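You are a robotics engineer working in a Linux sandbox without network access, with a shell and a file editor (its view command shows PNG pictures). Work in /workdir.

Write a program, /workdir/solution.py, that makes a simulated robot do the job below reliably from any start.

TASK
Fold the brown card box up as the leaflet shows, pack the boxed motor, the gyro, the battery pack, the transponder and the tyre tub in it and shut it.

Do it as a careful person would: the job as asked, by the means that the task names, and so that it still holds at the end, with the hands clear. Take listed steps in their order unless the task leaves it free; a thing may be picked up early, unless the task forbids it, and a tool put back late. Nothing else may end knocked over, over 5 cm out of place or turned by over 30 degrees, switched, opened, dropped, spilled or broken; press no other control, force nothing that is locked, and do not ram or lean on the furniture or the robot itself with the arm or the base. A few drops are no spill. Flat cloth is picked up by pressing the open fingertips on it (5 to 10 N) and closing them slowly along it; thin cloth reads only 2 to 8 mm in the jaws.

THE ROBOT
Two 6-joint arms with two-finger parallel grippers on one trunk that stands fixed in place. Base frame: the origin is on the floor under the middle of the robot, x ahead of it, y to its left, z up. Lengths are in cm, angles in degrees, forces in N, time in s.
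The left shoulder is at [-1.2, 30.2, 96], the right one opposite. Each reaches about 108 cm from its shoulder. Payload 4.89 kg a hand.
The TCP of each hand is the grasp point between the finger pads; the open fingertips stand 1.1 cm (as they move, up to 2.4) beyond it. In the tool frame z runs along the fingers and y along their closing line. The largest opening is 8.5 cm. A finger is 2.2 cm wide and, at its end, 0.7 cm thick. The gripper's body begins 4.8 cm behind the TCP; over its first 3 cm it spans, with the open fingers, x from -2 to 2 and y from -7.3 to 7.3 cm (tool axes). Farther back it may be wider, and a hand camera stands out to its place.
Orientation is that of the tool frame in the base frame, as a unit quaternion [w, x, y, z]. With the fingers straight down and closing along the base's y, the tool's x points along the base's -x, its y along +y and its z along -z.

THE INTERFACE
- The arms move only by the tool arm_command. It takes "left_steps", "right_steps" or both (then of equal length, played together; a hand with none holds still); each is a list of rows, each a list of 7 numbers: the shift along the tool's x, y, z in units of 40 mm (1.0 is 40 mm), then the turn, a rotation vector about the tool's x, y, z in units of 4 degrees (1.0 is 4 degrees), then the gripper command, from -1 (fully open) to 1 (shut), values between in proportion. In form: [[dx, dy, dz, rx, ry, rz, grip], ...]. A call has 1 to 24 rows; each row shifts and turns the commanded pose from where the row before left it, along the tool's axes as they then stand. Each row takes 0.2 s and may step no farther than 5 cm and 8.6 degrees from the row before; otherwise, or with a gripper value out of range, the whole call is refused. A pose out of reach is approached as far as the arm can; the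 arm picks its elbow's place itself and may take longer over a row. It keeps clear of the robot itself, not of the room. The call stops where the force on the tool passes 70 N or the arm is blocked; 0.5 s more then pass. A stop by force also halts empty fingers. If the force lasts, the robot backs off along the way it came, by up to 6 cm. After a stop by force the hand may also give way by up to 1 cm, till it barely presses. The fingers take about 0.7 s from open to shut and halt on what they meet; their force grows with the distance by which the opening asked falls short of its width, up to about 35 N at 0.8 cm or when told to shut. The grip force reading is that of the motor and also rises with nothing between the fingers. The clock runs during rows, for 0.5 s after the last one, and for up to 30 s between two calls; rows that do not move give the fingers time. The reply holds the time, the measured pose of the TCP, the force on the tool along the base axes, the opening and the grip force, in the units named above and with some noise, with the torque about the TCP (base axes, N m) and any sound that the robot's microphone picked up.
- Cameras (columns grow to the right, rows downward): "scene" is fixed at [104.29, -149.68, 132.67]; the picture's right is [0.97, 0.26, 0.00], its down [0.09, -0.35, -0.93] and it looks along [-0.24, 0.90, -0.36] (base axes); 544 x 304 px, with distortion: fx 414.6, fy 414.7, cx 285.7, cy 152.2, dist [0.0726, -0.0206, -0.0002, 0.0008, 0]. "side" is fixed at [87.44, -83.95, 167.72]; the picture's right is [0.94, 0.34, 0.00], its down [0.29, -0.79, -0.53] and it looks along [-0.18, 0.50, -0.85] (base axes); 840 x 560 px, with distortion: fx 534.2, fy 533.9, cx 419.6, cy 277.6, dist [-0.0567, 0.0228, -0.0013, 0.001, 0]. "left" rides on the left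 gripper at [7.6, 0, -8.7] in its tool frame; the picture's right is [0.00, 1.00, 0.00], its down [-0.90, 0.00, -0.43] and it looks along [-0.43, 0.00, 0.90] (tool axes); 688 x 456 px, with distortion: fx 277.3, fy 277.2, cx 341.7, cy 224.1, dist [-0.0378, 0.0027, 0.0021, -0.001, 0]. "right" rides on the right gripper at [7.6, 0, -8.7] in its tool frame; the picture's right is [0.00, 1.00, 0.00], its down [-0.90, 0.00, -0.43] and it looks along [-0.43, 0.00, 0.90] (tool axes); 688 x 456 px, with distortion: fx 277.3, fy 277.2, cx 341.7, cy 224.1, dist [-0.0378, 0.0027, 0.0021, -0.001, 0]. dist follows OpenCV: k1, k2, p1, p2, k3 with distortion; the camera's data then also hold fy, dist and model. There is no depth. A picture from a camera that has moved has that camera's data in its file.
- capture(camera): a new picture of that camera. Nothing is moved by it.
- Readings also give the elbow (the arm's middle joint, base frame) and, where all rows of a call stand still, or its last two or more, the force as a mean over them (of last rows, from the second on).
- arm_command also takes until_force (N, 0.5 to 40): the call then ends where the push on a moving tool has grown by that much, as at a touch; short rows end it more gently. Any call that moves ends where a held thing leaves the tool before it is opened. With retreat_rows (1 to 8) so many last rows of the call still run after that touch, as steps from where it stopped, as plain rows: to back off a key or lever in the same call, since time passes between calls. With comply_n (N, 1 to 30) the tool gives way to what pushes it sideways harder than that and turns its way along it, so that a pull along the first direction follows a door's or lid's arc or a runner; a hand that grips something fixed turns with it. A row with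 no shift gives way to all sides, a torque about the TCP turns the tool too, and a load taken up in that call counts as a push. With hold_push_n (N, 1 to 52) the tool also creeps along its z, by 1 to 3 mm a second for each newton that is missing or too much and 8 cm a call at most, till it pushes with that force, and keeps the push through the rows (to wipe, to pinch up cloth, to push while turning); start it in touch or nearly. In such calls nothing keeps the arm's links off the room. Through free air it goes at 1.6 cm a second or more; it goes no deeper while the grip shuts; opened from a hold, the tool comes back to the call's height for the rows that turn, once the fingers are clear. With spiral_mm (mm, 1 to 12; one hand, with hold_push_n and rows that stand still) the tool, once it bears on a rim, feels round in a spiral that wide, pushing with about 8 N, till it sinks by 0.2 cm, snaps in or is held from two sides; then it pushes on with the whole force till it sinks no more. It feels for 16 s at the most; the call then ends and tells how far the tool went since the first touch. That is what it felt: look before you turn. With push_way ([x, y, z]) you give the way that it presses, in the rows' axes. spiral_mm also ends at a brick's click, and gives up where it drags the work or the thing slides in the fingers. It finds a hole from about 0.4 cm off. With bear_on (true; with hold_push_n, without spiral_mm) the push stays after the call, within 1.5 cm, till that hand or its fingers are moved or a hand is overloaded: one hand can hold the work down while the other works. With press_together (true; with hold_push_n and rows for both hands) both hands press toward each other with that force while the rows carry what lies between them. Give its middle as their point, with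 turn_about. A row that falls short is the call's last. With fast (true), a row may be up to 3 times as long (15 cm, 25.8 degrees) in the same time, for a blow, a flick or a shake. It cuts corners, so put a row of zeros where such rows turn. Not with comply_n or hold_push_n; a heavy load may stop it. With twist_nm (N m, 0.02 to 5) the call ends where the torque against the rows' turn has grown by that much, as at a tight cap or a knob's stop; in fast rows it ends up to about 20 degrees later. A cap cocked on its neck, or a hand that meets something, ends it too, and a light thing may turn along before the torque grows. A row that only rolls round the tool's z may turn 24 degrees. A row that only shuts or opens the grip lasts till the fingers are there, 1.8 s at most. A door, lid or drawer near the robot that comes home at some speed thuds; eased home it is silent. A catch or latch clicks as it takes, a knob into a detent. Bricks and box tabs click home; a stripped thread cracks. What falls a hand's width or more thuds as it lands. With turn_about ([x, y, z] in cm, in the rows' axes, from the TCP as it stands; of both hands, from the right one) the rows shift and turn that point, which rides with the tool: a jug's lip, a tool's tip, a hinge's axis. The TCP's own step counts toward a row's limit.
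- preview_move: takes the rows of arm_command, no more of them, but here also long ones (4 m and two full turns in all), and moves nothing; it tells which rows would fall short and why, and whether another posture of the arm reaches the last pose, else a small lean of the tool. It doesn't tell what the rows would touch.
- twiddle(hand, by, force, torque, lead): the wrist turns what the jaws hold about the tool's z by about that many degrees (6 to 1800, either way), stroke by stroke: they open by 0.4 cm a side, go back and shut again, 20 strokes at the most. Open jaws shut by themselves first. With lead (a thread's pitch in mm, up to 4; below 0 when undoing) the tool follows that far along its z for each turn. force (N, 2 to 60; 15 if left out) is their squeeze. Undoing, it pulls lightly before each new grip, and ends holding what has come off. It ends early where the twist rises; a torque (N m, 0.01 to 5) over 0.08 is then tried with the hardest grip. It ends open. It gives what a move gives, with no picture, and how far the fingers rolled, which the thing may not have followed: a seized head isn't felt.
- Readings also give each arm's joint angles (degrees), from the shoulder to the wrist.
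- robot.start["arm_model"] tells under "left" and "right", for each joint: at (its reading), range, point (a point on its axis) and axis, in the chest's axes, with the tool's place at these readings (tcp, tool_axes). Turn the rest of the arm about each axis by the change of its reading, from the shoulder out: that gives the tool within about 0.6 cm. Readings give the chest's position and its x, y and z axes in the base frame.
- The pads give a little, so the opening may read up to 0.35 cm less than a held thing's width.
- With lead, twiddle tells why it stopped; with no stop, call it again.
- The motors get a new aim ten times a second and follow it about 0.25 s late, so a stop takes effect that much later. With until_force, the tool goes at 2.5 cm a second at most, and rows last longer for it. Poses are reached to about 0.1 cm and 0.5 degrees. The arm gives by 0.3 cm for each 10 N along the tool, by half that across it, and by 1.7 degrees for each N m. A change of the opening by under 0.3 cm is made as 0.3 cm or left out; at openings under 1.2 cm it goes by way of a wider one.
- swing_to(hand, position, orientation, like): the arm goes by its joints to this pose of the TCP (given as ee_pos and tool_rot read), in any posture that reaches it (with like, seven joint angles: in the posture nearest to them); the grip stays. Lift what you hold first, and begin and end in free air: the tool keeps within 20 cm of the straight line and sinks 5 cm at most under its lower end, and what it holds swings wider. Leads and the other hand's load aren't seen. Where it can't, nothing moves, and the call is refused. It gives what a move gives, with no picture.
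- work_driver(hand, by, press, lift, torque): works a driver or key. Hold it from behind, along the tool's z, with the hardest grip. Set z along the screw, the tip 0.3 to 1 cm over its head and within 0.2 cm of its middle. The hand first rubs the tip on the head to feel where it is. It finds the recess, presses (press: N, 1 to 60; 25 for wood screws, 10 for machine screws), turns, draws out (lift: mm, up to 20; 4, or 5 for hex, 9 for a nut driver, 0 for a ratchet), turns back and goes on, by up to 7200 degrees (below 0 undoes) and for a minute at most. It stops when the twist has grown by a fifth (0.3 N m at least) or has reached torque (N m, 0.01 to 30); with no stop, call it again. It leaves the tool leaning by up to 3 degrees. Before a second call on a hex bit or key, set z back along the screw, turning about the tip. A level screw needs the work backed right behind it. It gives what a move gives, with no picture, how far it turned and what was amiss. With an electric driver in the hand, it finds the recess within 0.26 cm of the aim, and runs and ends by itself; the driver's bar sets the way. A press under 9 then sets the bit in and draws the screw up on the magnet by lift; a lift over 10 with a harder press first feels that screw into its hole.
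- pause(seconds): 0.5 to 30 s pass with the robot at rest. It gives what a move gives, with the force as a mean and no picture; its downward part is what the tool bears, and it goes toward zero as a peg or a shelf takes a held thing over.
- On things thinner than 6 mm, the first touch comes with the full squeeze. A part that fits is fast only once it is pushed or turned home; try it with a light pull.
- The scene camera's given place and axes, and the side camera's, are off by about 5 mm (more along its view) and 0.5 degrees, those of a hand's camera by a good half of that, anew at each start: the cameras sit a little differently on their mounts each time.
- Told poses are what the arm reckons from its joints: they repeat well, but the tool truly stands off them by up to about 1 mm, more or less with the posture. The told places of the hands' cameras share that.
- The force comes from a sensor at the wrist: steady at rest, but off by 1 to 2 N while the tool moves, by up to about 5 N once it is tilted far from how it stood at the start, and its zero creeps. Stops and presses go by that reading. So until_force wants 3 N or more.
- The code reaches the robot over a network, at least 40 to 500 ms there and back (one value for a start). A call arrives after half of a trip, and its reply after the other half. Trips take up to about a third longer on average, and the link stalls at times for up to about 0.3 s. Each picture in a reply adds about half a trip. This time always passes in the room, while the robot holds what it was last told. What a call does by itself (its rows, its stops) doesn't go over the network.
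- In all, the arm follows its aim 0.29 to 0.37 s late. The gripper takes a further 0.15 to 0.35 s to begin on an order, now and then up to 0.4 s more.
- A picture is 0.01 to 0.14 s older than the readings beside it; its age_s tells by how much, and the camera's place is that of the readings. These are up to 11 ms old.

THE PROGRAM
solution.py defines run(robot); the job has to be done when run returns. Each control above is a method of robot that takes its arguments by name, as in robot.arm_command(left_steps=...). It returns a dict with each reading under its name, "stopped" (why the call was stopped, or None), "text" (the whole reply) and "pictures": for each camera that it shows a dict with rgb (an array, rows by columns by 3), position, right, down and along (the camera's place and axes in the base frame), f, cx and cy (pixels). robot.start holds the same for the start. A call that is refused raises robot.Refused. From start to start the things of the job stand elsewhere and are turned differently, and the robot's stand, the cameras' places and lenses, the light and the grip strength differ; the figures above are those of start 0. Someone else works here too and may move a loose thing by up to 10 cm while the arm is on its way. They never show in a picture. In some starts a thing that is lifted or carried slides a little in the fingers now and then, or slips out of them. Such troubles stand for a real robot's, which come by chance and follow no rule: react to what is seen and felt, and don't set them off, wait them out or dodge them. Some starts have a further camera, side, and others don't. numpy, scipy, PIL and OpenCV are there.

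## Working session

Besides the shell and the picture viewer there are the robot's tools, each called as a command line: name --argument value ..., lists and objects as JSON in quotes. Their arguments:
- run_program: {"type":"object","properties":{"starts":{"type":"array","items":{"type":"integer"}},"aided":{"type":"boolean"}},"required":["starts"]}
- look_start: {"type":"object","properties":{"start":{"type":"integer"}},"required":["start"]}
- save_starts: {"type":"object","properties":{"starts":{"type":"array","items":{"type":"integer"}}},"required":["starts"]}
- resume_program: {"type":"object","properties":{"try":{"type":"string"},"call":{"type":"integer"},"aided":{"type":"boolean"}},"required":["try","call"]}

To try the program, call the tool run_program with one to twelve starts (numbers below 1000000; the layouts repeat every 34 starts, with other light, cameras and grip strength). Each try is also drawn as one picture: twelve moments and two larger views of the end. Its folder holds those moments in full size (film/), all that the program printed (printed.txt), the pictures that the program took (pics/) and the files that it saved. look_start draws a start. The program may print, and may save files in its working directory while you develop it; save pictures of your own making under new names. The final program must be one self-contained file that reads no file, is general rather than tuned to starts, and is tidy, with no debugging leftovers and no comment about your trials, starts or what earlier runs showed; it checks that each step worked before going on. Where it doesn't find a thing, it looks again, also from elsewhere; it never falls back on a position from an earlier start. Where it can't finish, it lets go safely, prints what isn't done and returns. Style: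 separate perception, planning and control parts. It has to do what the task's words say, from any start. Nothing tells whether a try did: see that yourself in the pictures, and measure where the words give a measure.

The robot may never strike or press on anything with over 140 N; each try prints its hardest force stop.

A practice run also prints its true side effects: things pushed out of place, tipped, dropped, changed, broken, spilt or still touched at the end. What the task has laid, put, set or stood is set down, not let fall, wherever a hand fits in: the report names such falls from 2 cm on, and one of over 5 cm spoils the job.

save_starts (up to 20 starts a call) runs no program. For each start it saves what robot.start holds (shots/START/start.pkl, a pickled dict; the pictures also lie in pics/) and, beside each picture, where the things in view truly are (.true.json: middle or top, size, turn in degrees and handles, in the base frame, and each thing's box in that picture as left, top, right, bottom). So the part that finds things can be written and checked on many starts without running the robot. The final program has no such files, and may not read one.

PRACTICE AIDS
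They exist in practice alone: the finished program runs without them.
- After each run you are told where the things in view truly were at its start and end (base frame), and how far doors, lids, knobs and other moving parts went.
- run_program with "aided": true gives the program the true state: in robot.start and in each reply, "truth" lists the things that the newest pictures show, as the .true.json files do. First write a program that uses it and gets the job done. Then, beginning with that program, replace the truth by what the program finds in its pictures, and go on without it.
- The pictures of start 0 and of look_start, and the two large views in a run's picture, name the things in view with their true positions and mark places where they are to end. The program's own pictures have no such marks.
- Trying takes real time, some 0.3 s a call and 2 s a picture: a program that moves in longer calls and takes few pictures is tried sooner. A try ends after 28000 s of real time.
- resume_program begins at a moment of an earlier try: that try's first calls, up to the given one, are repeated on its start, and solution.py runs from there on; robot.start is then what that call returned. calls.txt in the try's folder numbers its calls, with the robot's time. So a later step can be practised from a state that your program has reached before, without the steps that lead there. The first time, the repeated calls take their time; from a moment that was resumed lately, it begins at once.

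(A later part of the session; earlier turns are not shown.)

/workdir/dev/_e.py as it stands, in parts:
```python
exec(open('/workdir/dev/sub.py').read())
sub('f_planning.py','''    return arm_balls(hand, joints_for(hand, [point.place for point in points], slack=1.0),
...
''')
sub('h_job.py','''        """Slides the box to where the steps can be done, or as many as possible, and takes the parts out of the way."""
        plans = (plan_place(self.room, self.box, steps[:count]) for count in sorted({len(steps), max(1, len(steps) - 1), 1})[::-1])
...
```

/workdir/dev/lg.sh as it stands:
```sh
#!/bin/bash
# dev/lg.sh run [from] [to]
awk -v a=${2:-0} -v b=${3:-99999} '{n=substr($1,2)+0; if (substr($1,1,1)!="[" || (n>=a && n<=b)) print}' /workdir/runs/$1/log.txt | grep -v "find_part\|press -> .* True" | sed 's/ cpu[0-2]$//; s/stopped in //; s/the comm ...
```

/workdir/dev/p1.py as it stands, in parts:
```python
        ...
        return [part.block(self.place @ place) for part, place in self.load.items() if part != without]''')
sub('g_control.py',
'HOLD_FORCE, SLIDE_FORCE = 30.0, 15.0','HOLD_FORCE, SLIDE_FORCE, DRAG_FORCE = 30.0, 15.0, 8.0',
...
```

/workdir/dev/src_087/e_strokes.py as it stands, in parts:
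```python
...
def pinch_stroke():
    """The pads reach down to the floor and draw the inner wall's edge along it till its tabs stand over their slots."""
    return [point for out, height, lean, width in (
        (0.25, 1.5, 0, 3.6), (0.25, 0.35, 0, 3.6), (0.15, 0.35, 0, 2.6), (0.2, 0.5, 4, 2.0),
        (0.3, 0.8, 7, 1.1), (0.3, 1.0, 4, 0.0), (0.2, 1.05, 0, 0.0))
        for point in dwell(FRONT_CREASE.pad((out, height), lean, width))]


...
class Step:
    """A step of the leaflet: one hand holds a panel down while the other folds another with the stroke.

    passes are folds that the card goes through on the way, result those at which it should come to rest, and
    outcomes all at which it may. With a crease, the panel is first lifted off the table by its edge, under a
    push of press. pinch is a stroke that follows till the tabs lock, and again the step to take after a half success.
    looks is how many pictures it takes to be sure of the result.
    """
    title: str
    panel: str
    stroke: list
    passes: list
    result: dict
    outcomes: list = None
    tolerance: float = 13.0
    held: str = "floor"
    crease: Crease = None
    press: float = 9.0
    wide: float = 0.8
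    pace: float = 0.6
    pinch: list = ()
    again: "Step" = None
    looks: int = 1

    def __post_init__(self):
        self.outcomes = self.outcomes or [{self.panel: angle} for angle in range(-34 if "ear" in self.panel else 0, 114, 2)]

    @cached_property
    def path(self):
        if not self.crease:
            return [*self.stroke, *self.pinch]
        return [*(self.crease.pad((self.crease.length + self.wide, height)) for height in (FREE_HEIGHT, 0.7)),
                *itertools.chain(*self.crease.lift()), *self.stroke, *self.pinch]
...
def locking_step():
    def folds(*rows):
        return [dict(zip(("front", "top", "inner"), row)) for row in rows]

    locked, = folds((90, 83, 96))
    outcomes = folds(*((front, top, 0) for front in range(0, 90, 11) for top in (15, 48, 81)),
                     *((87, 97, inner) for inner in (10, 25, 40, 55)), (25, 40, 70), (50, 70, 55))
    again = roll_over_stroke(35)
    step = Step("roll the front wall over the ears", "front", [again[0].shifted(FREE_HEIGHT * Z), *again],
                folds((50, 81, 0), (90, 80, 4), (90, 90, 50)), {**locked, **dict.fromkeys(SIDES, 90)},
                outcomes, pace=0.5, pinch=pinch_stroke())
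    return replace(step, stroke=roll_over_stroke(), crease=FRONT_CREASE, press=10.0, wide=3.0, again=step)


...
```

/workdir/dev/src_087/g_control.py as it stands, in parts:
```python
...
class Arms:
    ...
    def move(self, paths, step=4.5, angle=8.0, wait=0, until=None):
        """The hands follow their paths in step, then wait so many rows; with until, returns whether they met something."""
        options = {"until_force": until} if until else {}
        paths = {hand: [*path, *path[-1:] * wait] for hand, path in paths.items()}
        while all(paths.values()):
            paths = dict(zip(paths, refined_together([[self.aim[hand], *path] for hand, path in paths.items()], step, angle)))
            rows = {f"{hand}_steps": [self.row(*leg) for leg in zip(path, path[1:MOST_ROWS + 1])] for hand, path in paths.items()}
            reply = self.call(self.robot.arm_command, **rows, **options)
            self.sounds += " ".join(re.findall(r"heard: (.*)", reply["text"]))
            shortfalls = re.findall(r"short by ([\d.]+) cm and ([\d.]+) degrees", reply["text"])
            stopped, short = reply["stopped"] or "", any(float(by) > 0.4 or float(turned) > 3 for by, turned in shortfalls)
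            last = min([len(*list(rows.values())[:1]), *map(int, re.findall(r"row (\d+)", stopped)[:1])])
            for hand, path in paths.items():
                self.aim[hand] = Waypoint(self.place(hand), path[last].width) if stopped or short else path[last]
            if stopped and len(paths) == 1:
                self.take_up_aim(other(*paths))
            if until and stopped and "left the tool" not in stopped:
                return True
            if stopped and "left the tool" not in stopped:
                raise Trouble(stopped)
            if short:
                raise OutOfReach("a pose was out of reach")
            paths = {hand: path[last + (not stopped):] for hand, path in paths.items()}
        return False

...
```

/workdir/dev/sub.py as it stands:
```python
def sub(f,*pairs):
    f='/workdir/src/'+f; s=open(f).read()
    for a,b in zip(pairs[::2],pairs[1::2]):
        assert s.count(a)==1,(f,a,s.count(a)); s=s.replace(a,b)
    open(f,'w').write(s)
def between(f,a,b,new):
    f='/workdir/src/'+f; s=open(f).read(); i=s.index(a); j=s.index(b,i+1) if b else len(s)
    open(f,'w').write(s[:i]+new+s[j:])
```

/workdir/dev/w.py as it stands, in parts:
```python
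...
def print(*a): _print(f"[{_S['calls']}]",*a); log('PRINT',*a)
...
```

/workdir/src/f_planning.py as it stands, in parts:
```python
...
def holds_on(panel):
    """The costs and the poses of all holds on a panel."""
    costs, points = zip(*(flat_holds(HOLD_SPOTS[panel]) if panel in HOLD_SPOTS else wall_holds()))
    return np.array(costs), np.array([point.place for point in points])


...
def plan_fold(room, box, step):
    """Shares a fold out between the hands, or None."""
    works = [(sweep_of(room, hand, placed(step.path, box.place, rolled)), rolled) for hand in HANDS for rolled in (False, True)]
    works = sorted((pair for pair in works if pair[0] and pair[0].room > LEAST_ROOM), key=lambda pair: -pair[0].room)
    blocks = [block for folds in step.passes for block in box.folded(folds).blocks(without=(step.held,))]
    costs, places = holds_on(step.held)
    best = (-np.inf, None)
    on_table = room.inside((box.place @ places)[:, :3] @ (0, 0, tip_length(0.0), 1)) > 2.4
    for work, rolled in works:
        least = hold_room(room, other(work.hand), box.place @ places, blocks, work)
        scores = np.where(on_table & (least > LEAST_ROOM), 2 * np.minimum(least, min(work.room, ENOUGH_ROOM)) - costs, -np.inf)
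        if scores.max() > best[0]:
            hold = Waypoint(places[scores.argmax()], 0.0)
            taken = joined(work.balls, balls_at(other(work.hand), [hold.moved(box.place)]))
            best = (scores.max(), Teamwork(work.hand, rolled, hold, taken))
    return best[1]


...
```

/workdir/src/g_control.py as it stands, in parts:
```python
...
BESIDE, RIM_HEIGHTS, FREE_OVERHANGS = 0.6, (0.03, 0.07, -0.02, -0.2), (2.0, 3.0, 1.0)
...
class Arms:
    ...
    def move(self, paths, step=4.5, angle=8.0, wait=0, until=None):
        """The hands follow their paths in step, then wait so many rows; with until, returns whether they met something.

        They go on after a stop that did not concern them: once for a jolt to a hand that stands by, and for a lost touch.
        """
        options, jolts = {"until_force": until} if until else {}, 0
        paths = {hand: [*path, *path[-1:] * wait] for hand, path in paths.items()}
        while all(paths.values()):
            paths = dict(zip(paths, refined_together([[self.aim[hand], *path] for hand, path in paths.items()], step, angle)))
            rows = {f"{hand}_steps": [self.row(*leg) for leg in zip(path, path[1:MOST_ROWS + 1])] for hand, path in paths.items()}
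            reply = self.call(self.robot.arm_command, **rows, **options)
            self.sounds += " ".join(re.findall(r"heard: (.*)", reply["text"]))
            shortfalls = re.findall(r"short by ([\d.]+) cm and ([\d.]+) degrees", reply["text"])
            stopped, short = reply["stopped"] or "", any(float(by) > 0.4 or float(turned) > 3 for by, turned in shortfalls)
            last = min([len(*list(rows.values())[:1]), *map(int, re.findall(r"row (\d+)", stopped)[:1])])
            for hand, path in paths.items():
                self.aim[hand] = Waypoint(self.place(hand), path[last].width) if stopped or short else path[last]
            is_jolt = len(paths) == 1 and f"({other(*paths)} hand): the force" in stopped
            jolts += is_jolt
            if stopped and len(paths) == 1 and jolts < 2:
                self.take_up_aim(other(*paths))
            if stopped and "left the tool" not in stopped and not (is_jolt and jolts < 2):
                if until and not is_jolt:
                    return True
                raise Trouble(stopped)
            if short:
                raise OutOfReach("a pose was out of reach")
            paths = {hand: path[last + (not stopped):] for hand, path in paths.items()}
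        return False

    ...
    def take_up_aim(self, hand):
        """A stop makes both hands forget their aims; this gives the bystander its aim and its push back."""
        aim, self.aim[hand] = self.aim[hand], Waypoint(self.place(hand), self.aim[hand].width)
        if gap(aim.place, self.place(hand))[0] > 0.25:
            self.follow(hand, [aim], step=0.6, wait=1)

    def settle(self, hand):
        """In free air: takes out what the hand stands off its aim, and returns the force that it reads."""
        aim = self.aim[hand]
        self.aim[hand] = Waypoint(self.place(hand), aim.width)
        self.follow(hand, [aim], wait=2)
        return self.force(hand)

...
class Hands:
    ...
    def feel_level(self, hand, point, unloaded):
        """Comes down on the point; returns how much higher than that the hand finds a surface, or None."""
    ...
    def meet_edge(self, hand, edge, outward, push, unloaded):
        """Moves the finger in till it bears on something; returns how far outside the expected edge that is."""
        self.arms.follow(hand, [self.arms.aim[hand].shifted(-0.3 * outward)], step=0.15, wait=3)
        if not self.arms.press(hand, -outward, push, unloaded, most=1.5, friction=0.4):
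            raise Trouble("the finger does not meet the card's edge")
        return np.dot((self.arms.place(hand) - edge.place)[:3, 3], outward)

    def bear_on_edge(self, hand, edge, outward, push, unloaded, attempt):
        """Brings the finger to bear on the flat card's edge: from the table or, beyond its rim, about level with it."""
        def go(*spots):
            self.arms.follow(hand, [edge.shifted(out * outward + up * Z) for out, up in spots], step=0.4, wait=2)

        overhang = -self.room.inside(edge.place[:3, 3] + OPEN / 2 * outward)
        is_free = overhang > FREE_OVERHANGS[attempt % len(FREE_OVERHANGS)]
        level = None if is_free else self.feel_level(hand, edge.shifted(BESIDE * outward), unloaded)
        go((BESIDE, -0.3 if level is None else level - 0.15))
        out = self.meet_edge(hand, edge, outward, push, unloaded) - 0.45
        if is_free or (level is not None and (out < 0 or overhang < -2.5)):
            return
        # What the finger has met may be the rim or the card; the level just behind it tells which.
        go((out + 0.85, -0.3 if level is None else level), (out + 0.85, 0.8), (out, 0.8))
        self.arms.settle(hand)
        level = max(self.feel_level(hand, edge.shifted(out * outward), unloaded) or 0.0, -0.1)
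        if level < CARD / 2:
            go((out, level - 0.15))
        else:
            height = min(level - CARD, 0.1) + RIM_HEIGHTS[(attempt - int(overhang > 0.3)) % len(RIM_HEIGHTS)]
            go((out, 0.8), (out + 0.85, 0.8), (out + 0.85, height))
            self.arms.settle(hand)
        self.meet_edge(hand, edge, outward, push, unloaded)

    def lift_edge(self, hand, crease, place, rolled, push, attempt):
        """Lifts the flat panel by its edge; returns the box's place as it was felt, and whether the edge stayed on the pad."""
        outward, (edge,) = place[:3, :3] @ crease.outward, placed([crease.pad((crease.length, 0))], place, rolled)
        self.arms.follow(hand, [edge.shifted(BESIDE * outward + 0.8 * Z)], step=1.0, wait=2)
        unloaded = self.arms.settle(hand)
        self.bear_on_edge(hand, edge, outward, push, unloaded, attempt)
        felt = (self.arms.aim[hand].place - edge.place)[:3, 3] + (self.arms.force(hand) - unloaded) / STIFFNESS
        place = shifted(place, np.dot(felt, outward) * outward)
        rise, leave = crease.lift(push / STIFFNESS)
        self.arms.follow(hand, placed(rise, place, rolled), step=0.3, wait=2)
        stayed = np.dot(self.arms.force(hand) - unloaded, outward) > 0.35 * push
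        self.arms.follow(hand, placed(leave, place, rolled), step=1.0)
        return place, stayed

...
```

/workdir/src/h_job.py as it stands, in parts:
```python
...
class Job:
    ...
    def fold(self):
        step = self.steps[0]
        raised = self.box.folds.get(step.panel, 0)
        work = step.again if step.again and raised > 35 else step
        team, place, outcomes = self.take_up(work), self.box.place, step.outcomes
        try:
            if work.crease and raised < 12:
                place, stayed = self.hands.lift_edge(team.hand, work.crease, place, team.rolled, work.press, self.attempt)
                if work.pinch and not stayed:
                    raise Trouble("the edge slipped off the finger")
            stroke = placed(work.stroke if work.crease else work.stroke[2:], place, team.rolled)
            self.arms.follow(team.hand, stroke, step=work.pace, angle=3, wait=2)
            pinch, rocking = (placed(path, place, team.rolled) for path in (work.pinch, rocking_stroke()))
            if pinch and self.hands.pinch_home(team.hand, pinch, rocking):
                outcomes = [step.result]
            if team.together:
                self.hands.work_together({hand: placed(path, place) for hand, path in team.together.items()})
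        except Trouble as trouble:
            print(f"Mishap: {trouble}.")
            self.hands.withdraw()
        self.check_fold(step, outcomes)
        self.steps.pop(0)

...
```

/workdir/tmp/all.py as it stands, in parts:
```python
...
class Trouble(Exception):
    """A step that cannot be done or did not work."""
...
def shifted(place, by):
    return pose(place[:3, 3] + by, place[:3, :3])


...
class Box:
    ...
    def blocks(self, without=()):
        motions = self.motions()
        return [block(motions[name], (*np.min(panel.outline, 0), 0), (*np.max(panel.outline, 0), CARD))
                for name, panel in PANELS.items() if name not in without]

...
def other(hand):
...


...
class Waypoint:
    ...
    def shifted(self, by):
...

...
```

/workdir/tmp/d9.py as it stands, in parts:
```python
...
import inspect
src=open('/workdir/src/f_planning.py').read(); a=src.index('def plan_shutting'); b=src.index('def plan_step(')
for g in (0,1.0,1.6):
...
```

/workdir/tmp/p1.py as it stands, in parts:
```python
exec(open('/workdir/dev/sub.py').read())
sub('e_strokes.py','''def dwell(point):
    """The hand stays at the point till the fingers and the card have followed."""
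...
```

```bash
cd /workdir; cat > /tmp/t.py <<'E'
exec(open('/workdir/dev/sub.py').read())
sub('g_control.py','''        They go on after a stop that did not concern them: once for a jolt to a hand that stands by, and for a lost touch.
        """
        options, jolts = {"until_force": until} if until else {}, 0
''','''        They go on when a touch is merely lost, and once after a jolt to a hand that stands by.
        """
        options = {"until_force": until} if until else {}
        harmless = ["left the tool", *(f"({hand} hand): the force" for hand in HANDS if hand not in paths)]
''','''            is_jolt = len(paths) == 1 and f"({other(*paths)} hand): the force" in stopped
            jolts += is_jolt
            if stopped and len(paths) == 1 and jolts < 2:
                self.take_up_aim(other(*paths))
            if stopped and "left the tool" not in stopped and not (is_jolt and jolts < 2):
                if until and not is_jolt:
                    return True
                raise Trouble(stopped)
''','''            if stopped and len(paths) == 1:
                self.take_up_aim(other(*paths))
            if stopped and not any(words in stopped for words in harmless):
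                if until:
                    return True
                raise Trouble(stopped)
            if stopped:
                del harmless[1:]
''')
sub('e_strokes.py','''    looks is how many pictures it takes to be sure of the result.
''','''    looks is how many pictures it takes to be sure of the result, and keep_off names panels that the holder may not brush.
''','''    looks: int = 1
''','''    looks: int = 1
    keep_off: tuple = ()
''','''outcomes, pace=0.5, pinch=pinch_stroke())''','''outcomes, pace=0.5, pinch=pinch_stroke(), keep_off=tuple(SIDES))''')
sub('f_planning.py','''    costs, places = holds_on(step.held)
''','''    blocks += [(place, half + 0.8) for name, (place, half) in zip(PANELS, box.blocks()) if name in step.keep_off]
    costs, places = holds_on(step.held)
''')
E
python3 /tmp/t.py; cat dev/fake.py; cat dev/both.sh
```

```text
import sys,pickle,time,os; os.environ.setdefault('OMP_NUM_THREADS','1'); os.environ.setdefault('OPENBLAS_NUM_THREADS','1')
exec(open('/workdir/dev/ld.py').read())
class Fake:
    class Refused(Exception): pass
    def __init__(s,start):
        s.start=pickle.load(open(f'/workdir/shots/{start}/start.pkl','rb')); s.t=0; s.calls=0; s.pics=0; s.room=trueroom(start); t=truth(start)
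        s.T={h:pose(s.start[h+'_ee_pos'],Rotation.from_quat(np.roll(s.start[h+'_tool_rot'],-1)).as_matrix()) for h in HANDS}
        s.w={h:8.5 for h in HANDS}; P=lambda n:pose([*t[n]['centre'][:2],74],turn(Z,t[n]['yaw']))
        s.box=P('brown card box'); s.parts={p:P(p.name) for p in PARTS}; s.held={}; s.extra={h:np.zeros(3) for h in HANDS}; s.thick=0; s.sliding=None; s.log=[]
    def tip(s,h): return carry(s.T[h],tip_length(s.w[h])*Z)
    def rep(s,stopped=None):
        r=dict(stopped=stopped,text='',clock=s.t)
        for h,T in s.T.items():
            q=joints_for(h,[T],slack=1.5)[0]; assert not np.isnan(q).any(),(h,T)
            r.update({h+'_ee_pos':T[:3,3].copy(),h+'_tool_rot':np.roll(Rotation.from_matrix(T[:3,:3]).as_quat(),1),h+'_width':s.held[h][2] if h in s.held else s.w[h],
              h+'_force':[0,0,0],h+'_joint angles':[*q[:2],0,*q[2:]],h+'_grasp_force':0})
        return r
    def arm_command(s,left_steps=None,right_steps=None,until_force=None,**kw):
        s.calls+=1
        for h,rows in(('left',left_steps),('right',right_steps)):
            if not rows: continue
            assert len(rows)<=24
            for r in rows:
                r=np.array(r); assert np.linalg.norm(r[:3])*4<=5 and np.linalg.norm(r[3:6])*4<=8.6,r
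                if until_force==4 and r is not None and s.held.get(h,[0])[0] and (s.T[h]@s.held[h][1])[2,3]<74.2: break
                s.T[h]=s.T[h]@pose(r[:3]*4,Rotation.from_rotvec(np.radians(r[3:6]*4)).as_matrix()); s.w[h]=(1-r[6])*4.25
                if h in s.held and s.w[h]>.5:
                    p,M,_=s.held.pop(h)
                    if p: Q=s.T[h]@M; s.parts[p]=pose([*Q[:2,3],74],turn(Z,bearing(Q[:3,0])))
                elif h not in s.held and s.w[h]<.1:
                    for p,Q in s.parts.items():
                        if np.linalg.norm(s.tip(h)-Q[:3,3]-Z)<2.2: s.held[h]=(p,np.linalg.inv(s.T[h])@Q,3.)
                    b=carry(np.linalg.inv(s.box),s.tip(h))
                    if np.linalg.norm(b[:2]-(0,-7.3))<.9 and b[2]<3.2: s.held[h]=(None,None,.93)
            n=len(rows)
        s.t+=.2*n+.8
        return s.rep("force" if until_force and until_force<6 else None)
    def capture(s,camera): s.pics+=1; return dict(text='',pictures={camera:None})
def fake_run(start,mode=""):
    f=Fake(start); saved=dict(m.__dict__); J=m.Job; H=m.Hands; keep=(J.slide,J.carry_out,J.take_up,H.lift_edge,m.Arms.press); log=f.log
    class Pic:
        def __init__(s,c,*a): s.camera=c
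    m.Picture=Pic; m.find_room=lambda p:f.room; m.find_leaflet=lambda *a:f.room.leaflet
    m.find_box=lambda p,r,last=None:(last.at(f.box) if last else Box(f.box)) if p else None; m.track_box=lambda p,r,b:b.at(f.box); m.has_moved=lambda *a:False; m.calibrate=lambda p,r,b,mo:(log.append(f'cal{len(p)}') or b,True)
    m.find_part=lambda p,r,b,part,*a:f.parts[part] if p else None; m.fold_state=lambda p,r,b,n,o:{k:b.folds[k] for k in o[0]}
    m.usual_warmths=lambda *a:{}; H.lift_edge=lambda s,h,c,place,*a:(place,True); m.Arms.press=lambda *a,**k:True
    def slide(s,sl):
        a,b=sl.path[1].place,sl.path[-2].place; M=b@np.linalg.inv(a); old=f.box
        new=M@f.box if s.box.is_locked else pose(f.box[:3,3]+.74*(b-a)[:3,3],turn(Z,.38*bearing(M[:3,0]))@f.box[:3,:3])
        def fb(p,r,last=None): f.box=new; return last.at(new) if p else None
        m.find_box=fb; keep[0](s,sl); r=rel(f.room.table,new); log.append(f'S{sl.hand[0]}{r[0]:.0f},{r[1]:.0f},{wrapped(r[2]-90):.0f}')
    def move_part(s,t):
        into_box=t.goal[2,3]>74.1
        r=rel(f.room.table,t.goal); lean=np.degrees(np.arccos(-t.grasp.place[2,2]))
        log.append(f"{t.part.name[:3]}{t.hand[0].upper()}{lean:.0f}h{t.height:.0f}"+('@%.0f,%.0f,%.0f'%tuple(rel(f.box,t.goal)*(1,1,1/90)) if into_box else f'>{r[0]:.0f},{r[1]:.0f}')); keep[1](s,t)
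    dr=H.drag
    def drag(s,h,path,force,step):
        dr(s,h,path,force,step)
        if force==DRAG_FORCE:
            p=min(f.parts,key=lambda p:np.linalg.norm(f.parts[p][:3,3]-path[0].place[:3,3])); f.parts[p]=shifted(f.parts[p],.7*(path[-1].place-path[0].place)[:3,3])
            log.append(f"D{p.name[:3]}{h[0]}{np.degrees(np.arccos(-path[0].place[2,2])):.0f}>%.0f,%.0f"%tuple(rel(f.room.table,f.parts[p])[:2]))
    H.drag=drag
    def take_up(s,st):
        t=keep[2](s,st); log.append(t.hand[0]+'%.0f'%(np.degrees(np.arccos(min(1,-t.hold.place[2,2])))/10)); return t
    J.slide,J.carry_out,J.take_up=slide,move_part,take_up
    m.print=lambda t:log.append('['+t[:90]+']') if 'folded, p' not in t else log.append('OK')
    t=time.time(); pn,ini,si=J.pack_next,J.__init__,J.settle_in; fn=f'/workdir/tmp/pk{start}.pkl'
    if mode=='save':
        def pack_next(s):
            pickle.dump((f.T,f.w,f.box,{p.name:q for p,q in f.parts.items()},s.box.folds),open(fn,'wb')); raise SystemExit
        J.pack_next=pack_next
    if mode=='load':
        f.T,f.w,f.box,parts,folds=pickle.load(open(fn,'rb')); f.parts={p:parts[p.name] for p in PARTS}; f.start.update(f.rep())
        def init(s,r): ini(s,r); s.box=Box(f.box,folds); s.loose=dict(f.parts); s.steps=list(m.CLOSING)
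        J.__init__=init; J.settle_in=lambda s:None
    try: m.run(f)
    except SystemExit: pass
    finally:
        J.pack_next,J.__init__,J.settle_in=pn,ini,si; log[:]=[x for i,x in enumerate(log) if x not in log[max(0,i-2):i] or len(x)<4]
        H.drag=dr; J.slide,J.carry_out,J.take_up,H.lift_edge,m.Arms.press=keep; m.__dict__.update(saved)
        print(start,' '.join(log),f'| sim {f.t:.0f} calls {f.calls} pics {f.pics} cpu {time.time()-t:.0f}',flush=True)
if __name__=='__main__':
    for a in eval(sys.argv[1]): fake_run(a,*sys.argv[2:])
#!/bin/bash
# dev/both.sh "[layouts]" [save|load]
cd /workdir; python dev/fake.py "list($1)[::2]" $2 > tmp/f0.txt 2>&1 & python dev/fake.py "list($1)[1::2]" $2 > tmp/f1.txt 2>&1; wait
cat tmp/f0.txt tmp/f1.txt | sort -n | sed 's/Mishap: //g; s/cal4 //g' | cut -c1-${W:-220}
```

```bash
cd /workdir; time W=330 dev/both.sh "[11,26,32,33,22,30,4,28]" save; W=250 dev/lg.sh 103_start600 | grep -n "TROUBLE\|meet_edge\|take_up ==\|plan_place\|feel_level" | sed -n '/left wing/,/right wing/p' | cut -c1-170;  W=250 dev/lg.sh 103_start608 | grep -n "TROUBLE\|meet_edge\|take_up ==\|plan_place\|feel_level\|survey" | sed -n '/left wing/,/right wing/p' | cut -c1-170
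```

```text
4 tyrR0h5>7,31 Sl42,14,22 Sr39,12,24 Sr38,12,24 r3 l4 r0 l0 r2 l2 l3 l4 r3 r4 r4 Sl38,12,24 Sl42,10,19 | sim 1004 calls 338 pics 60 cpu 71
11 tyrR0h5>7,31 Sl42,14,22 Sr39,12,24 Sr38,12,24 r3 l4 r0 l0 r2 l2 l3 l4 r3 r4 r4 Sl42,10,19 | sim 756 calls 240 pics 49 cpu 61
22 traL0h5>7,23 Sr48,14,0 Sr46,14,0 r3 r3 r0 r4 l3 r4 r3 r4 r3 l3 l4 | sim 763 calls 231 pics 45 cpu 39
26 Sl54,15,9 Sl54,14,9 l4 Sl53,9,9 Sl52,8,9 l4 l4 l0 r2 l2 l3 tyrR0h5>11,21 Sl48,12,26 Sl46,13,28 l4 r3 r4 r4 Sl38,14,28 | sim 824 calls 263 pics 55 cpu 102
28 traR0h5>9,29 tyrR0h5>7,21 Sl43,15,14 Sl39,14,23 Sr38,14,25 r3 l4 r0 tyrR0h5>19,27 Sr38,9,12 Sl38,8,10 l3 r2 l3 l3 l4 r3 Sl42,14,20 r4 r4 Sl42,14,20 | sim 1085 calls 374 pics 68 cpu 82
30 traL0h5>5,5 tyrL0h5>13,25 Sr52,14,2 Sr51,14,4 r3 r4 r3 r4 r3 r4 r3 r4 r3 l3 l4 | sim 740 calls 225 pics 47 cpu 38
32 tyrR0h5>19,39 Sr53,14,-0 Sr51,14,2 r3 r4 r2 r4 r3 r4 r3 r4 r3 l3 l4 | sim 747 calls 225 pics 45 cpu 39
33 tyrL0h5>9,25 Sr47,14,8 Sr45,14,6 r3 r4 r0 r4 l3 l2 r3 r4 r3 l3 l4 | sim 723 calls 221 pics 45 cpu 38
93:[277 786s] take_up ======== fold the left wing up
97:[293 826s] feel_level -> None
98:[296 831s] meet_edge -> z1.19 out 0.33 F 10.0 0.3 over -0.3
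99:[299 838s] feel_level -> 0.0259
100:[301 841s] meet_edge -> z1.48 out -0.06 F 10.4 4.1 over -0.3
106:[317 899s] check_fold TROUBLE the card has not stayed as it should on trying to fold the left wing up
109:[321 907s] take_up ======== fold the left wing up
113:[337 943s] feel_level -> None
114:[340 949s] meet_edge -> z1.17 out 0.28 F 10.2 0.2 over -0.2
115:[343 955s] feel_level -> 0.1859
116:[347 963s] meet_edge -> z1.44 out 0.21 F 7.5 -0.7 over -0.2
122:[363 1021s] check_fold TROUBLE the card has not stayed as it should on trying to fold the left wing up
125:[367 1029s] take_up ======== fold the left wing up
129:[379 1061s] feel_level -> None
130:[383 1068s] meet_edge -> z1.21 out 0.43 F 9.6 -0.7 over -0.3
131:[386 1074s] feel_level -> 0.0221
132:[391 1082s] meet_edge -> z1.51 out -0.25 F 9.8 1.9 over -0.3
137:[403 1127s] take_up ======== fold the right wing up
91:[272 814s] take_up ======== fold the left wing up
95:[288 857s] feel_level -> None
96:[292 865s] meet_edge -> z1.26 out 0.07 F 10.2 -1.3 over -0.4
97:[295 872s] feel_level -> 0.1284
99:[303 887s] meet_edge TROUBLE the finger does not meet the cards edge
100:[303 887s] lift_edge TROUBLE the finger does not meet the cards edge
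106:[314 926s] check_fold TROUBLE the card has not stayed as it should on trying to fold the left wing up
108:[318 935s] survey -> boxerr [-0.1   0.03] 0.4 at (50.8,13.7,88) boxed motor err [0.07 0.41] -0; gyro err [ 0.23 -0.17] -9; battery pack err [-0.13 -0.08] -2; transpon
109:[318 935s] take_up ======== fold the left wing up
113:[332 969s] feel_level -> None
114:[336 977s] meet_edge -> z1.25 out 0.16 F 9.1 0.3 over -0.5
115:[339 984s] feel_level -> 0.1471
117:[347 1000s] meet_edge TROUBLE the finger does not meet the cards edge
118:[347 1000s] lift_edge TROUBLE the finger does not meet the cards edge
124:[358 1038s] check_fold TROUBLE the card has not stayed as it should on trying to fold the left wing up
126:[362 1046s] survey -> boxerr [-0.06  0.01] 0.3 at (50.8,13.7,88) boxed motor err [0.07 0.41] -0; gyro err [ 0.23 -0.17] -9; battery pack err [-0.13 -0.08] -2; transpo
127:[362 1046s] take_up ======== fold the left wing up
131:[374 1078s] feel_level -> None
132:[377 1083s] meet_edge -> z1.26 out 0.16 F 7.2 -1.1 over -0.5
133:[380 1090s] feel_level -> 0.1784
134:[384 1099s] meet_edge -> z1.36 out 0.14 F 8.0 -1.7 over -0.5
140:[400 1161s] check_fold TROUBLE the card has not stayed as it should on trying to fold the left wing up
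142:[404 1170s] survey -> boxerr [-0.09  0.04] 0.3 at (50.9,13.7,88) boxed motor err [0.07 0.41] -0; gyro err [ 0.23 -0.17] -9; battery pack err [-0.13 -0.08] -2; transpo
143:[404 1170s] take_up ======== fold the left wing up
147:[416 1202s] feel_level -> None
148:[420 1210s] meet_edge -> z1.12 out 0.17 F 8.7 -1.9 over -0.5
149:[423 1217s] feel_level -> 0.1484
151:[431 1232s] meet_edge TROUBLE the finger does not meet the cards edge
152:[431 1232s] lift_edge TROUBLE the finger does not meet the cards edge
158:[442 1270s] check_fold TROUBLE the card has not stayed as it should on trying to fold the left wing up
160:[446 1279s] survey -> boxerr [-0.06  0.03] 0.4 at (50.9,13.8,88) boxed motor err [0.07 0.41] -0; gyro err [ 0.23 -0.17] -9; battery pack err [-0.13 -0.08] -2; transpo
161:[446 1279s] take_up ======== fold the left wing up
165:[458 1311s] feel_level -> None
166:[464 1322s] meet_edge -> z1.20 out 0.26 F 7.6 -1.2 over -0.6
167:[467 1328s] feel_level -> 0.0284
168:[471 1336s] meet_edge -> z1.49 out -0.31 F 10.4 3.6 over -0.6
173:[484 1387s] take_up ======== fold the right wing up
real	4m21.318s
user	7m31.067s
sys	0m14.523s
```

```bash
cd /workdir; cat > /tmp/t.py <<'E'
import glob,re,os,collections
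rows=[]
for f in sorted(glob.glob('/workdir/runs/*/log.txt')):
    run=f.split('/')[-2]
    if int(run[:3])<84: continue
    cur=None; last=None; att=0
    for l in open(f):
        m=re.search(r'take_up ======== (.*)',l)
        if m:
            att=att+1 if m.group(1)==last else 0; last=m.group(1)
            cur=dict(run=run,step=m.group(1),att=att,over=None,me=[],lv=[])
        if cur is None: continue
        m=re.search(r'meet_edge -> z(\S+) out (\S+) F (\S+) (\S+) over (\S+)',l)
        if m: cur['over']=float(m.group(5)); cur['me'].append((float(m.group(1)),float(m.group(2)),float(m.group(4))))
        m=re.search(r'feel_level -> (\S+)',l)
        if m: cur['lv'].append(m.group(1)[:5])
        if 'check_fold ' in l:
            cur['ok']='TROUBLE' not in l
            if cur['over'] is not None: rows.append(cur)
            cur=None
import numpy as np
bins=[-99,-4,-2.5,-1.5,-1,-.6,-.3,0,.3,.6,1,1.5,2,3,99]
for a,b in zip(bins,bins[1:]):
    r=[x for x in rows if a<x['over']<=b]
    print(a,b,'first',sum(x['ok'] for x in r if x['att']==0),'/',sum(1 for x in r if x['att']==0),' later',sum(x['ok'] for x in r if x['att']),'/',sum(1 for x in r if x['att']))
for x in sorted(rows,key=lambda x:x['over']):
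    if -1.6<x['over']<2.1: print(x['run'],x['step'][9:20],x['att'],x['over'],x['ok'],x['lv'],x['me'])
E
python3 /tmp/t.py
```

```text
-99 -4 first 198 / 204  later 3 / 3
-4 -2.5 first 9 / 9  later 0 / 0
-2.5 -1.5 first 6 / 6  later 0 / 0
-1.5 -1 first 4 / 4  later 0 / 0
-1 -0.6 first 6 / 6  later 1 / 1
-0.6 -0.3 first 3 / 5  later 2 / 5
-0.3 0 first 7 / 8  later 0 / 2
0 0.3 first 2 / 2  later 0 / 0
0.3 0.6 first 3 / 3  later 0 / 0
0.6 1 first 18 / 19  later 0 / 0
1 1.5 first 7 / 7  later 0 / 0
1.5 2 first 4 / 4  later 0 / 0
2 3 first 7 / 7  later 0 / 0
3 99 first 32 / 32  later 1 / 1
087_start221 left wing u 0 -1.5 True ['0.070'] [(1.54, -0.1, 1.5)]
087_start220 left wing u 0 -1.3 True ['0.023'] [(1.47, -0.43, 4.1)]
096_start570 flap up 0 -1.1 True ['0.138'] [(1.6, -0.25, 5.2)]
084_start11 left side u 0 -1.0 True ['0.024'] [(1.5, -0.2, 2.5)]
097_start419 left side u 0 -1.0 True ['0.048'] [(1.51, -0.39, 2.7)]
096_start60 flap up 0 -0.9 True ['0.074'] [(1.5, -0.14, 5.1)]
103_start606 left side u 0 -0.9 True ['-0.02'] [(1.47, -0.28, 3.5)]
087_start225 left wing u 0 -0.8 True ['-0.10', '0.020'] [(1.36, 0.75, 3.0), (1.54, -0.11, 3.2)]
096_start402 left side u 0 -0.6 True ['0.060'] [(1.52, -0.23, 1.4)]
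097_start504 left side u 0 -0.6 True ['-0.03'] [(1.44, -0.26, 2.5)]
103_start606 flap up 0 -0.6 True ['0.093'] [(1.51, -0.04, 3.6)]
103_start608 left wing u 4 -0.6 True ['None', '0.028'] [(1.2, 0.26, -1.2), (1.49, -0.31, 3.6)]
103_start608 left wing u 1 -0.5 False ['None', '0.147'] [(1.25, 0.16, 0.3)]
103_start608 left wing u 2 -0.5 False ['None', '0.178'] [(1.26, 0.16, -1.1), (1.36, 0.14, -1.7)]
103_start608 left wing u 3 -0.5 False ['None', '0.148'] [(1.12, 0.17, -1.9)]
103_start608 left wing u 0 -0.4 False ['None', '0.128'] [(1.26, 0.07, -1.3)]
085_start108 left wing u 2 -0.3 True ['-0.24', '0.008'] [(1.24, 0.8, 1.1), (1.51, -0.2, 1.8)]
087_start226 left side u 0 -0.3 True ['None', '0.280'] [(1.2, -0.05, 1.1), (1.49, -0.26, 1.2)]
097_start419 flap up 0 -0.3 True ['0.045'] [(1.51, -0.05, 3.9)]
097_start468 left side u 0 -0.3 True ['0.047'] [(1.54, -0.19, 3.8)]
103_start600 left wing u 0 -0.3 False ['None', '0.025'] [(1.19, 0.33, 0.3), (1.48, -0.06, 4.1)]
103_start600 left wing u 2 -0.3 True ['None', '0.022'] [(1.21, 0.43, -0.7), (1.51, -0.25, 1.9)]
084_start32 left wing u 0 -0.2 True ['None', '0.007'] [(1.25, 0.24, -0.7), (1.48, -0.49, 3.2)]
085_start108 left wing u 1 -0.2 False ['-0.12', '0.049'] [(1.35, 0.78, 3.4), (1.52, 0.35, 1.6)]
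096_start62 left side u 0 -0.2 True ['0.027'] [(1.51, -0.07, 3.0)]
097_start436 left side u 0 -0.2 True ['0.023'] [(1.5, -0.08, 1.3)]
097_start468 flap up 0 -0.2 True ['0.090'] [(1.54, 0.13, 3.5)]
103_start600 left wing u 1 -0.2 False ['None', '0.185'] [(1.17, 0.28, 0.2), (1.44, 0.21, -0.7)]
085_start108 left wing u 0 -0.1 False ['-0.32', '0.018'] [(1.15, 0.66, 1.0), (1.51, 0.2, 2.5)]
103_start609 left wing u 0 -0.1 True ['None', '0.045'] [(1.17, 0.27, -0.3), (1.5, -0.15, 3.5)]
084_start26 flap up 0 -0.0 True ['-0.02'] [(1.47, -0.02, 4.3)]
085_start102 left wing u 0 -0.0 True ['None', '0.263'] [(1.23, -0.03, 0.7), (1.49, -0.1, 0.7)]
096_start400 left side u 0 0.2 True ['None', '0.204'] [(1.26, -0.09, -1.6), (1.53, -0.35, 0.9)]
084_start26 left side u 0 0.3 True ['None', '0.054'] [(1.19, 0.12, -0.7), (1.52, -0.33, 3.4)]
103_start605 left wing u 0 0.4 True ['None', '0.324'] [(1.14, -0.27, 0.7), (1.3, -0.28, -0.2)]
096_start60 left side u 0 0.5 True ['None', '0.229'] [(1.29, -0.34, -0.6), (1.28, -0.4, -0.8)]
097_start412 flap up 0 0.5 True ['None', '0.322'] [(1.13, -0.04, 0.0), (1.49, -0.22, 4.6)]
085_start108 left side u 0 0.7 True ['None', '0.274'] [(1.21, -0.18, 0.6), (1.25, -0.21, 1.7)]
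085_start109 left side u 0 0.7 True ['None', '0.279'] [(1.22, -0.18, -0.7), (1.26, -0.17, 0.8)]
085_start110 left wing u 0 0.7 True ['None', '0.248'] [(1.18, -0.31, 0.6), (1.21, -0.33, 2.2)]
097_start412 left side u 0 0.7 True ['None', '0.257'] [(1.27, -0.41, -0.6), (1.36, -0.46, -0.8)]
103_start604 left side u 0 0.7 True ['None', '0.247'] [(1.3, -0.47, 0.4), (1.26, -0.54, -0.1)]
103_start607 left side u 0 0.7 True ['None', '0.288'] [(1.19, -0.18, 1.6), (1.28, -0.17, -0.2)]
097_start446 flap up 0 0.8 False ['None', '0.305'] [(1.14, 0.28, 2.6), (1.35, 0.26, 2.8)]
103_start607 left wing u 0 0.8 True ['None', '0.282'] [(1.2, -0.27, 0.1), (1.24, -0.29, 2.2)]
103_start609 left side u 0 0.8 True ['None', '0.342'] [(1.17, -0.19, -0.7), (1.33, -0.23, -0.2)]
085_start107 left side u 0 0.9 True ['None', '0.252'] [(1.25, -0.18, -0.5), (1.21, -0.2, -0.8)]
085_start112 left side u 0 0.9 True ['None', '0.287'] [(1.23, -0.16, 0.1), (1.3, -0.22, -1.2)]
085_start102 left side u 0 1.0 True ['None', '0.279'] [(1.2, -0.45, -0.1), (1.26, -0.44, 0.3)]
085_start104 left side u 0 1.0 True ['None', '0.288'] [(1.23, -0.23, -0.6), (1.25, -0.27, -0.3)]
087_start221 left side u 0 1.0 True ['None', '0.265'] [(1.21, -0.25, -1.3), (1.27, -0.32, -1.0)]
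087_start225 left side u 0 1.0 True ['None', '0.317'] [(1.19, -0.21, -0.7), (1.26, -0.21, -0.4)]
096_start434 left side u 0 1.0 True ['None', '0.238'] [(1.2, -0.27, -2.4), (1.21, -0.28, -2.3)]
103_start600 left side u 0 1.0 True ['None', '0.277'] [(1.23, -0.39, 1.0), (1.29, -0.41, 1.0)]
103_start608 left side u 0 1.0 True ['None', '0.290'] [(1.26, -0.25, -0.3), (1.29, -0.28, -0.2)]
103_start611 left side u 0 1.0 True ['None', '0.292'] [(1.27, -0.07, -0.8), (1.36, -0.08, 0.0)]
085_start104 left wing u 0 1.1 True ['None', '0.214'] [(1.24, -0.13, 0.3), (1.13, -0.16, 0.5)]
085_start110 left side u 0 1.1 True ['None', '0.270'] [(1.24, -0.1, 0.2), (1.26, -0.13, -0.1)]
103_start601 left side u 0 1.1 True ['None', '0.210'] [(1.26, -0.35, -0.8), (1.23, -0.37, -0.8)]
103_start602 left side u 0 1.1 True ['None', '0.322'] [(1.23, -0.16, -0.4), (1.3, -0.17, -0.6)]
097_start446 left side u 0 1.2 True ['None', '0.273'] [(1.18, -0.31, 0.1), (1.25, -0.31, -0.1)]
103_start605 left side u 0 1.2 True ['None', '0.318'] [(1.2, -0.26, 0.2), (1.3, -0.25, 0.0)]
084_start33 left side u 0 1.3 True ['None', '0.288'] [(1.23, -0.35, -0.4), (1.22, -0.35, -0.2)]
084_start33 left wing u 0 1.6 True ['None', '0.247'] [(1.14, -0.4, 2.1), (1.27, -0.41, 1.7)]
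085_start112 left wing u 0 1.6 True ['None', '0.280'] [(1.22, -0.32, 0.5), (1.3, -0.32, 0.2)]
096_start434 flap up 0 1.7 True ['None', '0.295'] [(1.17, 0.12, -0.1), (1.28, 0.07, -0.6)]
103_start602 left wing u 0 1.7 True ['None', '0.284'] [(1.16, -0.37, -0.2), (1.24, -0.38, 0.1)]
```

```bash
cd /workdir; cat > /tmp/t.py <<'E'
exec(open('/workdir/dev/sub.py').read())
between('g_control.py','''        out = self.meet_edge(hand, edge, outward, push, unloaded) - 0.45
''','''    def lift_edge(''','''        met = self.meet_edge(hand, edge, outward, push, unloaded)
        if is_free or (level is not None and (met < 0.45 or overhang < -2.5)):
            return
        # What the finger has met may be the rim or the card; the level just behind it tells which.
        go((met + 0.4, -0.3 if level is None else level), (met + 0.4, 0.8))
        for out in (met - 0.45, met - 0.22):
            go((out, 0.8))
            self.arms.settle(hand)
            level = max(self.feel_level(hand, edge.shifted(out * outward), unloaded) or 0.0, -0.1)
            if abs(level - CARD / 2) > 0.05:
                break
        if level < CARD / 2:
            go((out, level - 0.15))
        else:
            height = min(level - CARD, 0.1) + RIM_HEIGHTS[(attempt - int(overhang > 0.3)) % len(RIM_HEIGHTS)]
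            go((out, 0.8), (met + 0.4, 0.8), (met + 0.4, height))
            self.arms.settle(hand)
        self.meet_edge(hand, edge, outward, push, unloaded)

''')
sub('h_job.py','''    except Trouble as trouble:
        print(f"Stopped''','''    except Exception as trouble:
        print(f"Stopped''')
E
python3 /tmp/t.py; cat dev/sub.py; grep -n -A32 "def bear_on_edge" src/g_control.py; dev/mk.sh dev/w.py; python3 -m pyflakes solution.py 2>/dev/null | head; python3 -c "import ast;ast.parse(open('/workdir/solution.py').read())"
```

```text
def sub(f,*pairs):
    f='/workdir/src/'+f; s=open(f).read()
    for a,b in zip(pairs[::2],pairs[1::2]):
        assert s.count(a)==1,(f,a,s.count(a)); s=s.replace(a,b)
    open(f,'w').write(s)
def between(f,a,b,new):
    f='/workdir/src/'+f; s=open(f).read(); i=s.index(a); j=s.index(b,i+1) if b else len(s)
    open(f,'w').write(s[:i]+new+s[j:])
251:    def bear_on_edge(self, hand, edge, outward, push, unloaded, attempt):
252-        """Brings the finger to bear on the flat card's edge: from the table or, beyond its rim, about level with it."""
253-        def go(*spots):
254-            self.arms.follow(hand, [edge.shifted(out * outward + up * Z) for out, up in spots], step=0.4, wait=2)
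255-
256-        overhang = -self.room.inside(edge.place[:3, 3] + OPEN / 2 * outward)
257-        is_free = overhang > FREE_OVERHANGS[attempt % len(FREE_OVERHANGS)]
258-        level = None if is_free else self.feel_level(hand, edge.shifted(BESIDE * outward), unloaded)
259-        go((BESIDE, -0.3 if level is None else level - 0.15))
260-        met = self.meet_edge(hand, edge, outward, push, unloaded)
261-        if is_free or (level is not None and (met < 0.45 or overhang < -2.5)):
262-            return
263-        # What the finger has met may be the rim or the card; the level just behind it tells which.
264-        go((met + 0.4, -0.3 if level is None else level), (met + 0.4, 0.8))
265-        for out in (met - 0.45, met - 0.22):
266-            go((out, 0.8))
267-            self.arms.settle(hand)
268-            level = max(self.feel_level(hand, edge.shifted(out * outward), unloaded) or 0.0, -0.1)
269-            if abs(level - CARD / 2) > 0.05:
270-                break
271-        if level < CARD / 2:
272-            go((out, level - 0.15))
273-        else:
274-            height = min(level - CARD, 0.1) + RIM_HEIGHTS[(attempt - int(overhang > 0.3)) % len(RIM_HEIGHTS)]
275-            go((out, 0.8), (met + 0.4, 0.8), (met + 0.4, height))
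276-            self.arms.settle(hand)
277-        self.meet_edge(hand, edge, outward, push, unloaded)
278-
279-    def lift_edge(self, hand, crease, place, rolled, push, attempt):
280-        """Lifts the flat panel by its edge; returns the box's place as it was felt, and whether the edge stayed on the pad."""
281-        outward, (edge,) = place[:3, :3] @ crease.outward, placed([crease.pad((crease.length, 0))], place, rolled)
282-        self.arms.follow(hand, [edge.shifted(BESIDE * outward + 0.8 * Z)], step=1.0, wait=2)
283-        unloaded = self.arms.settle(hand)
```

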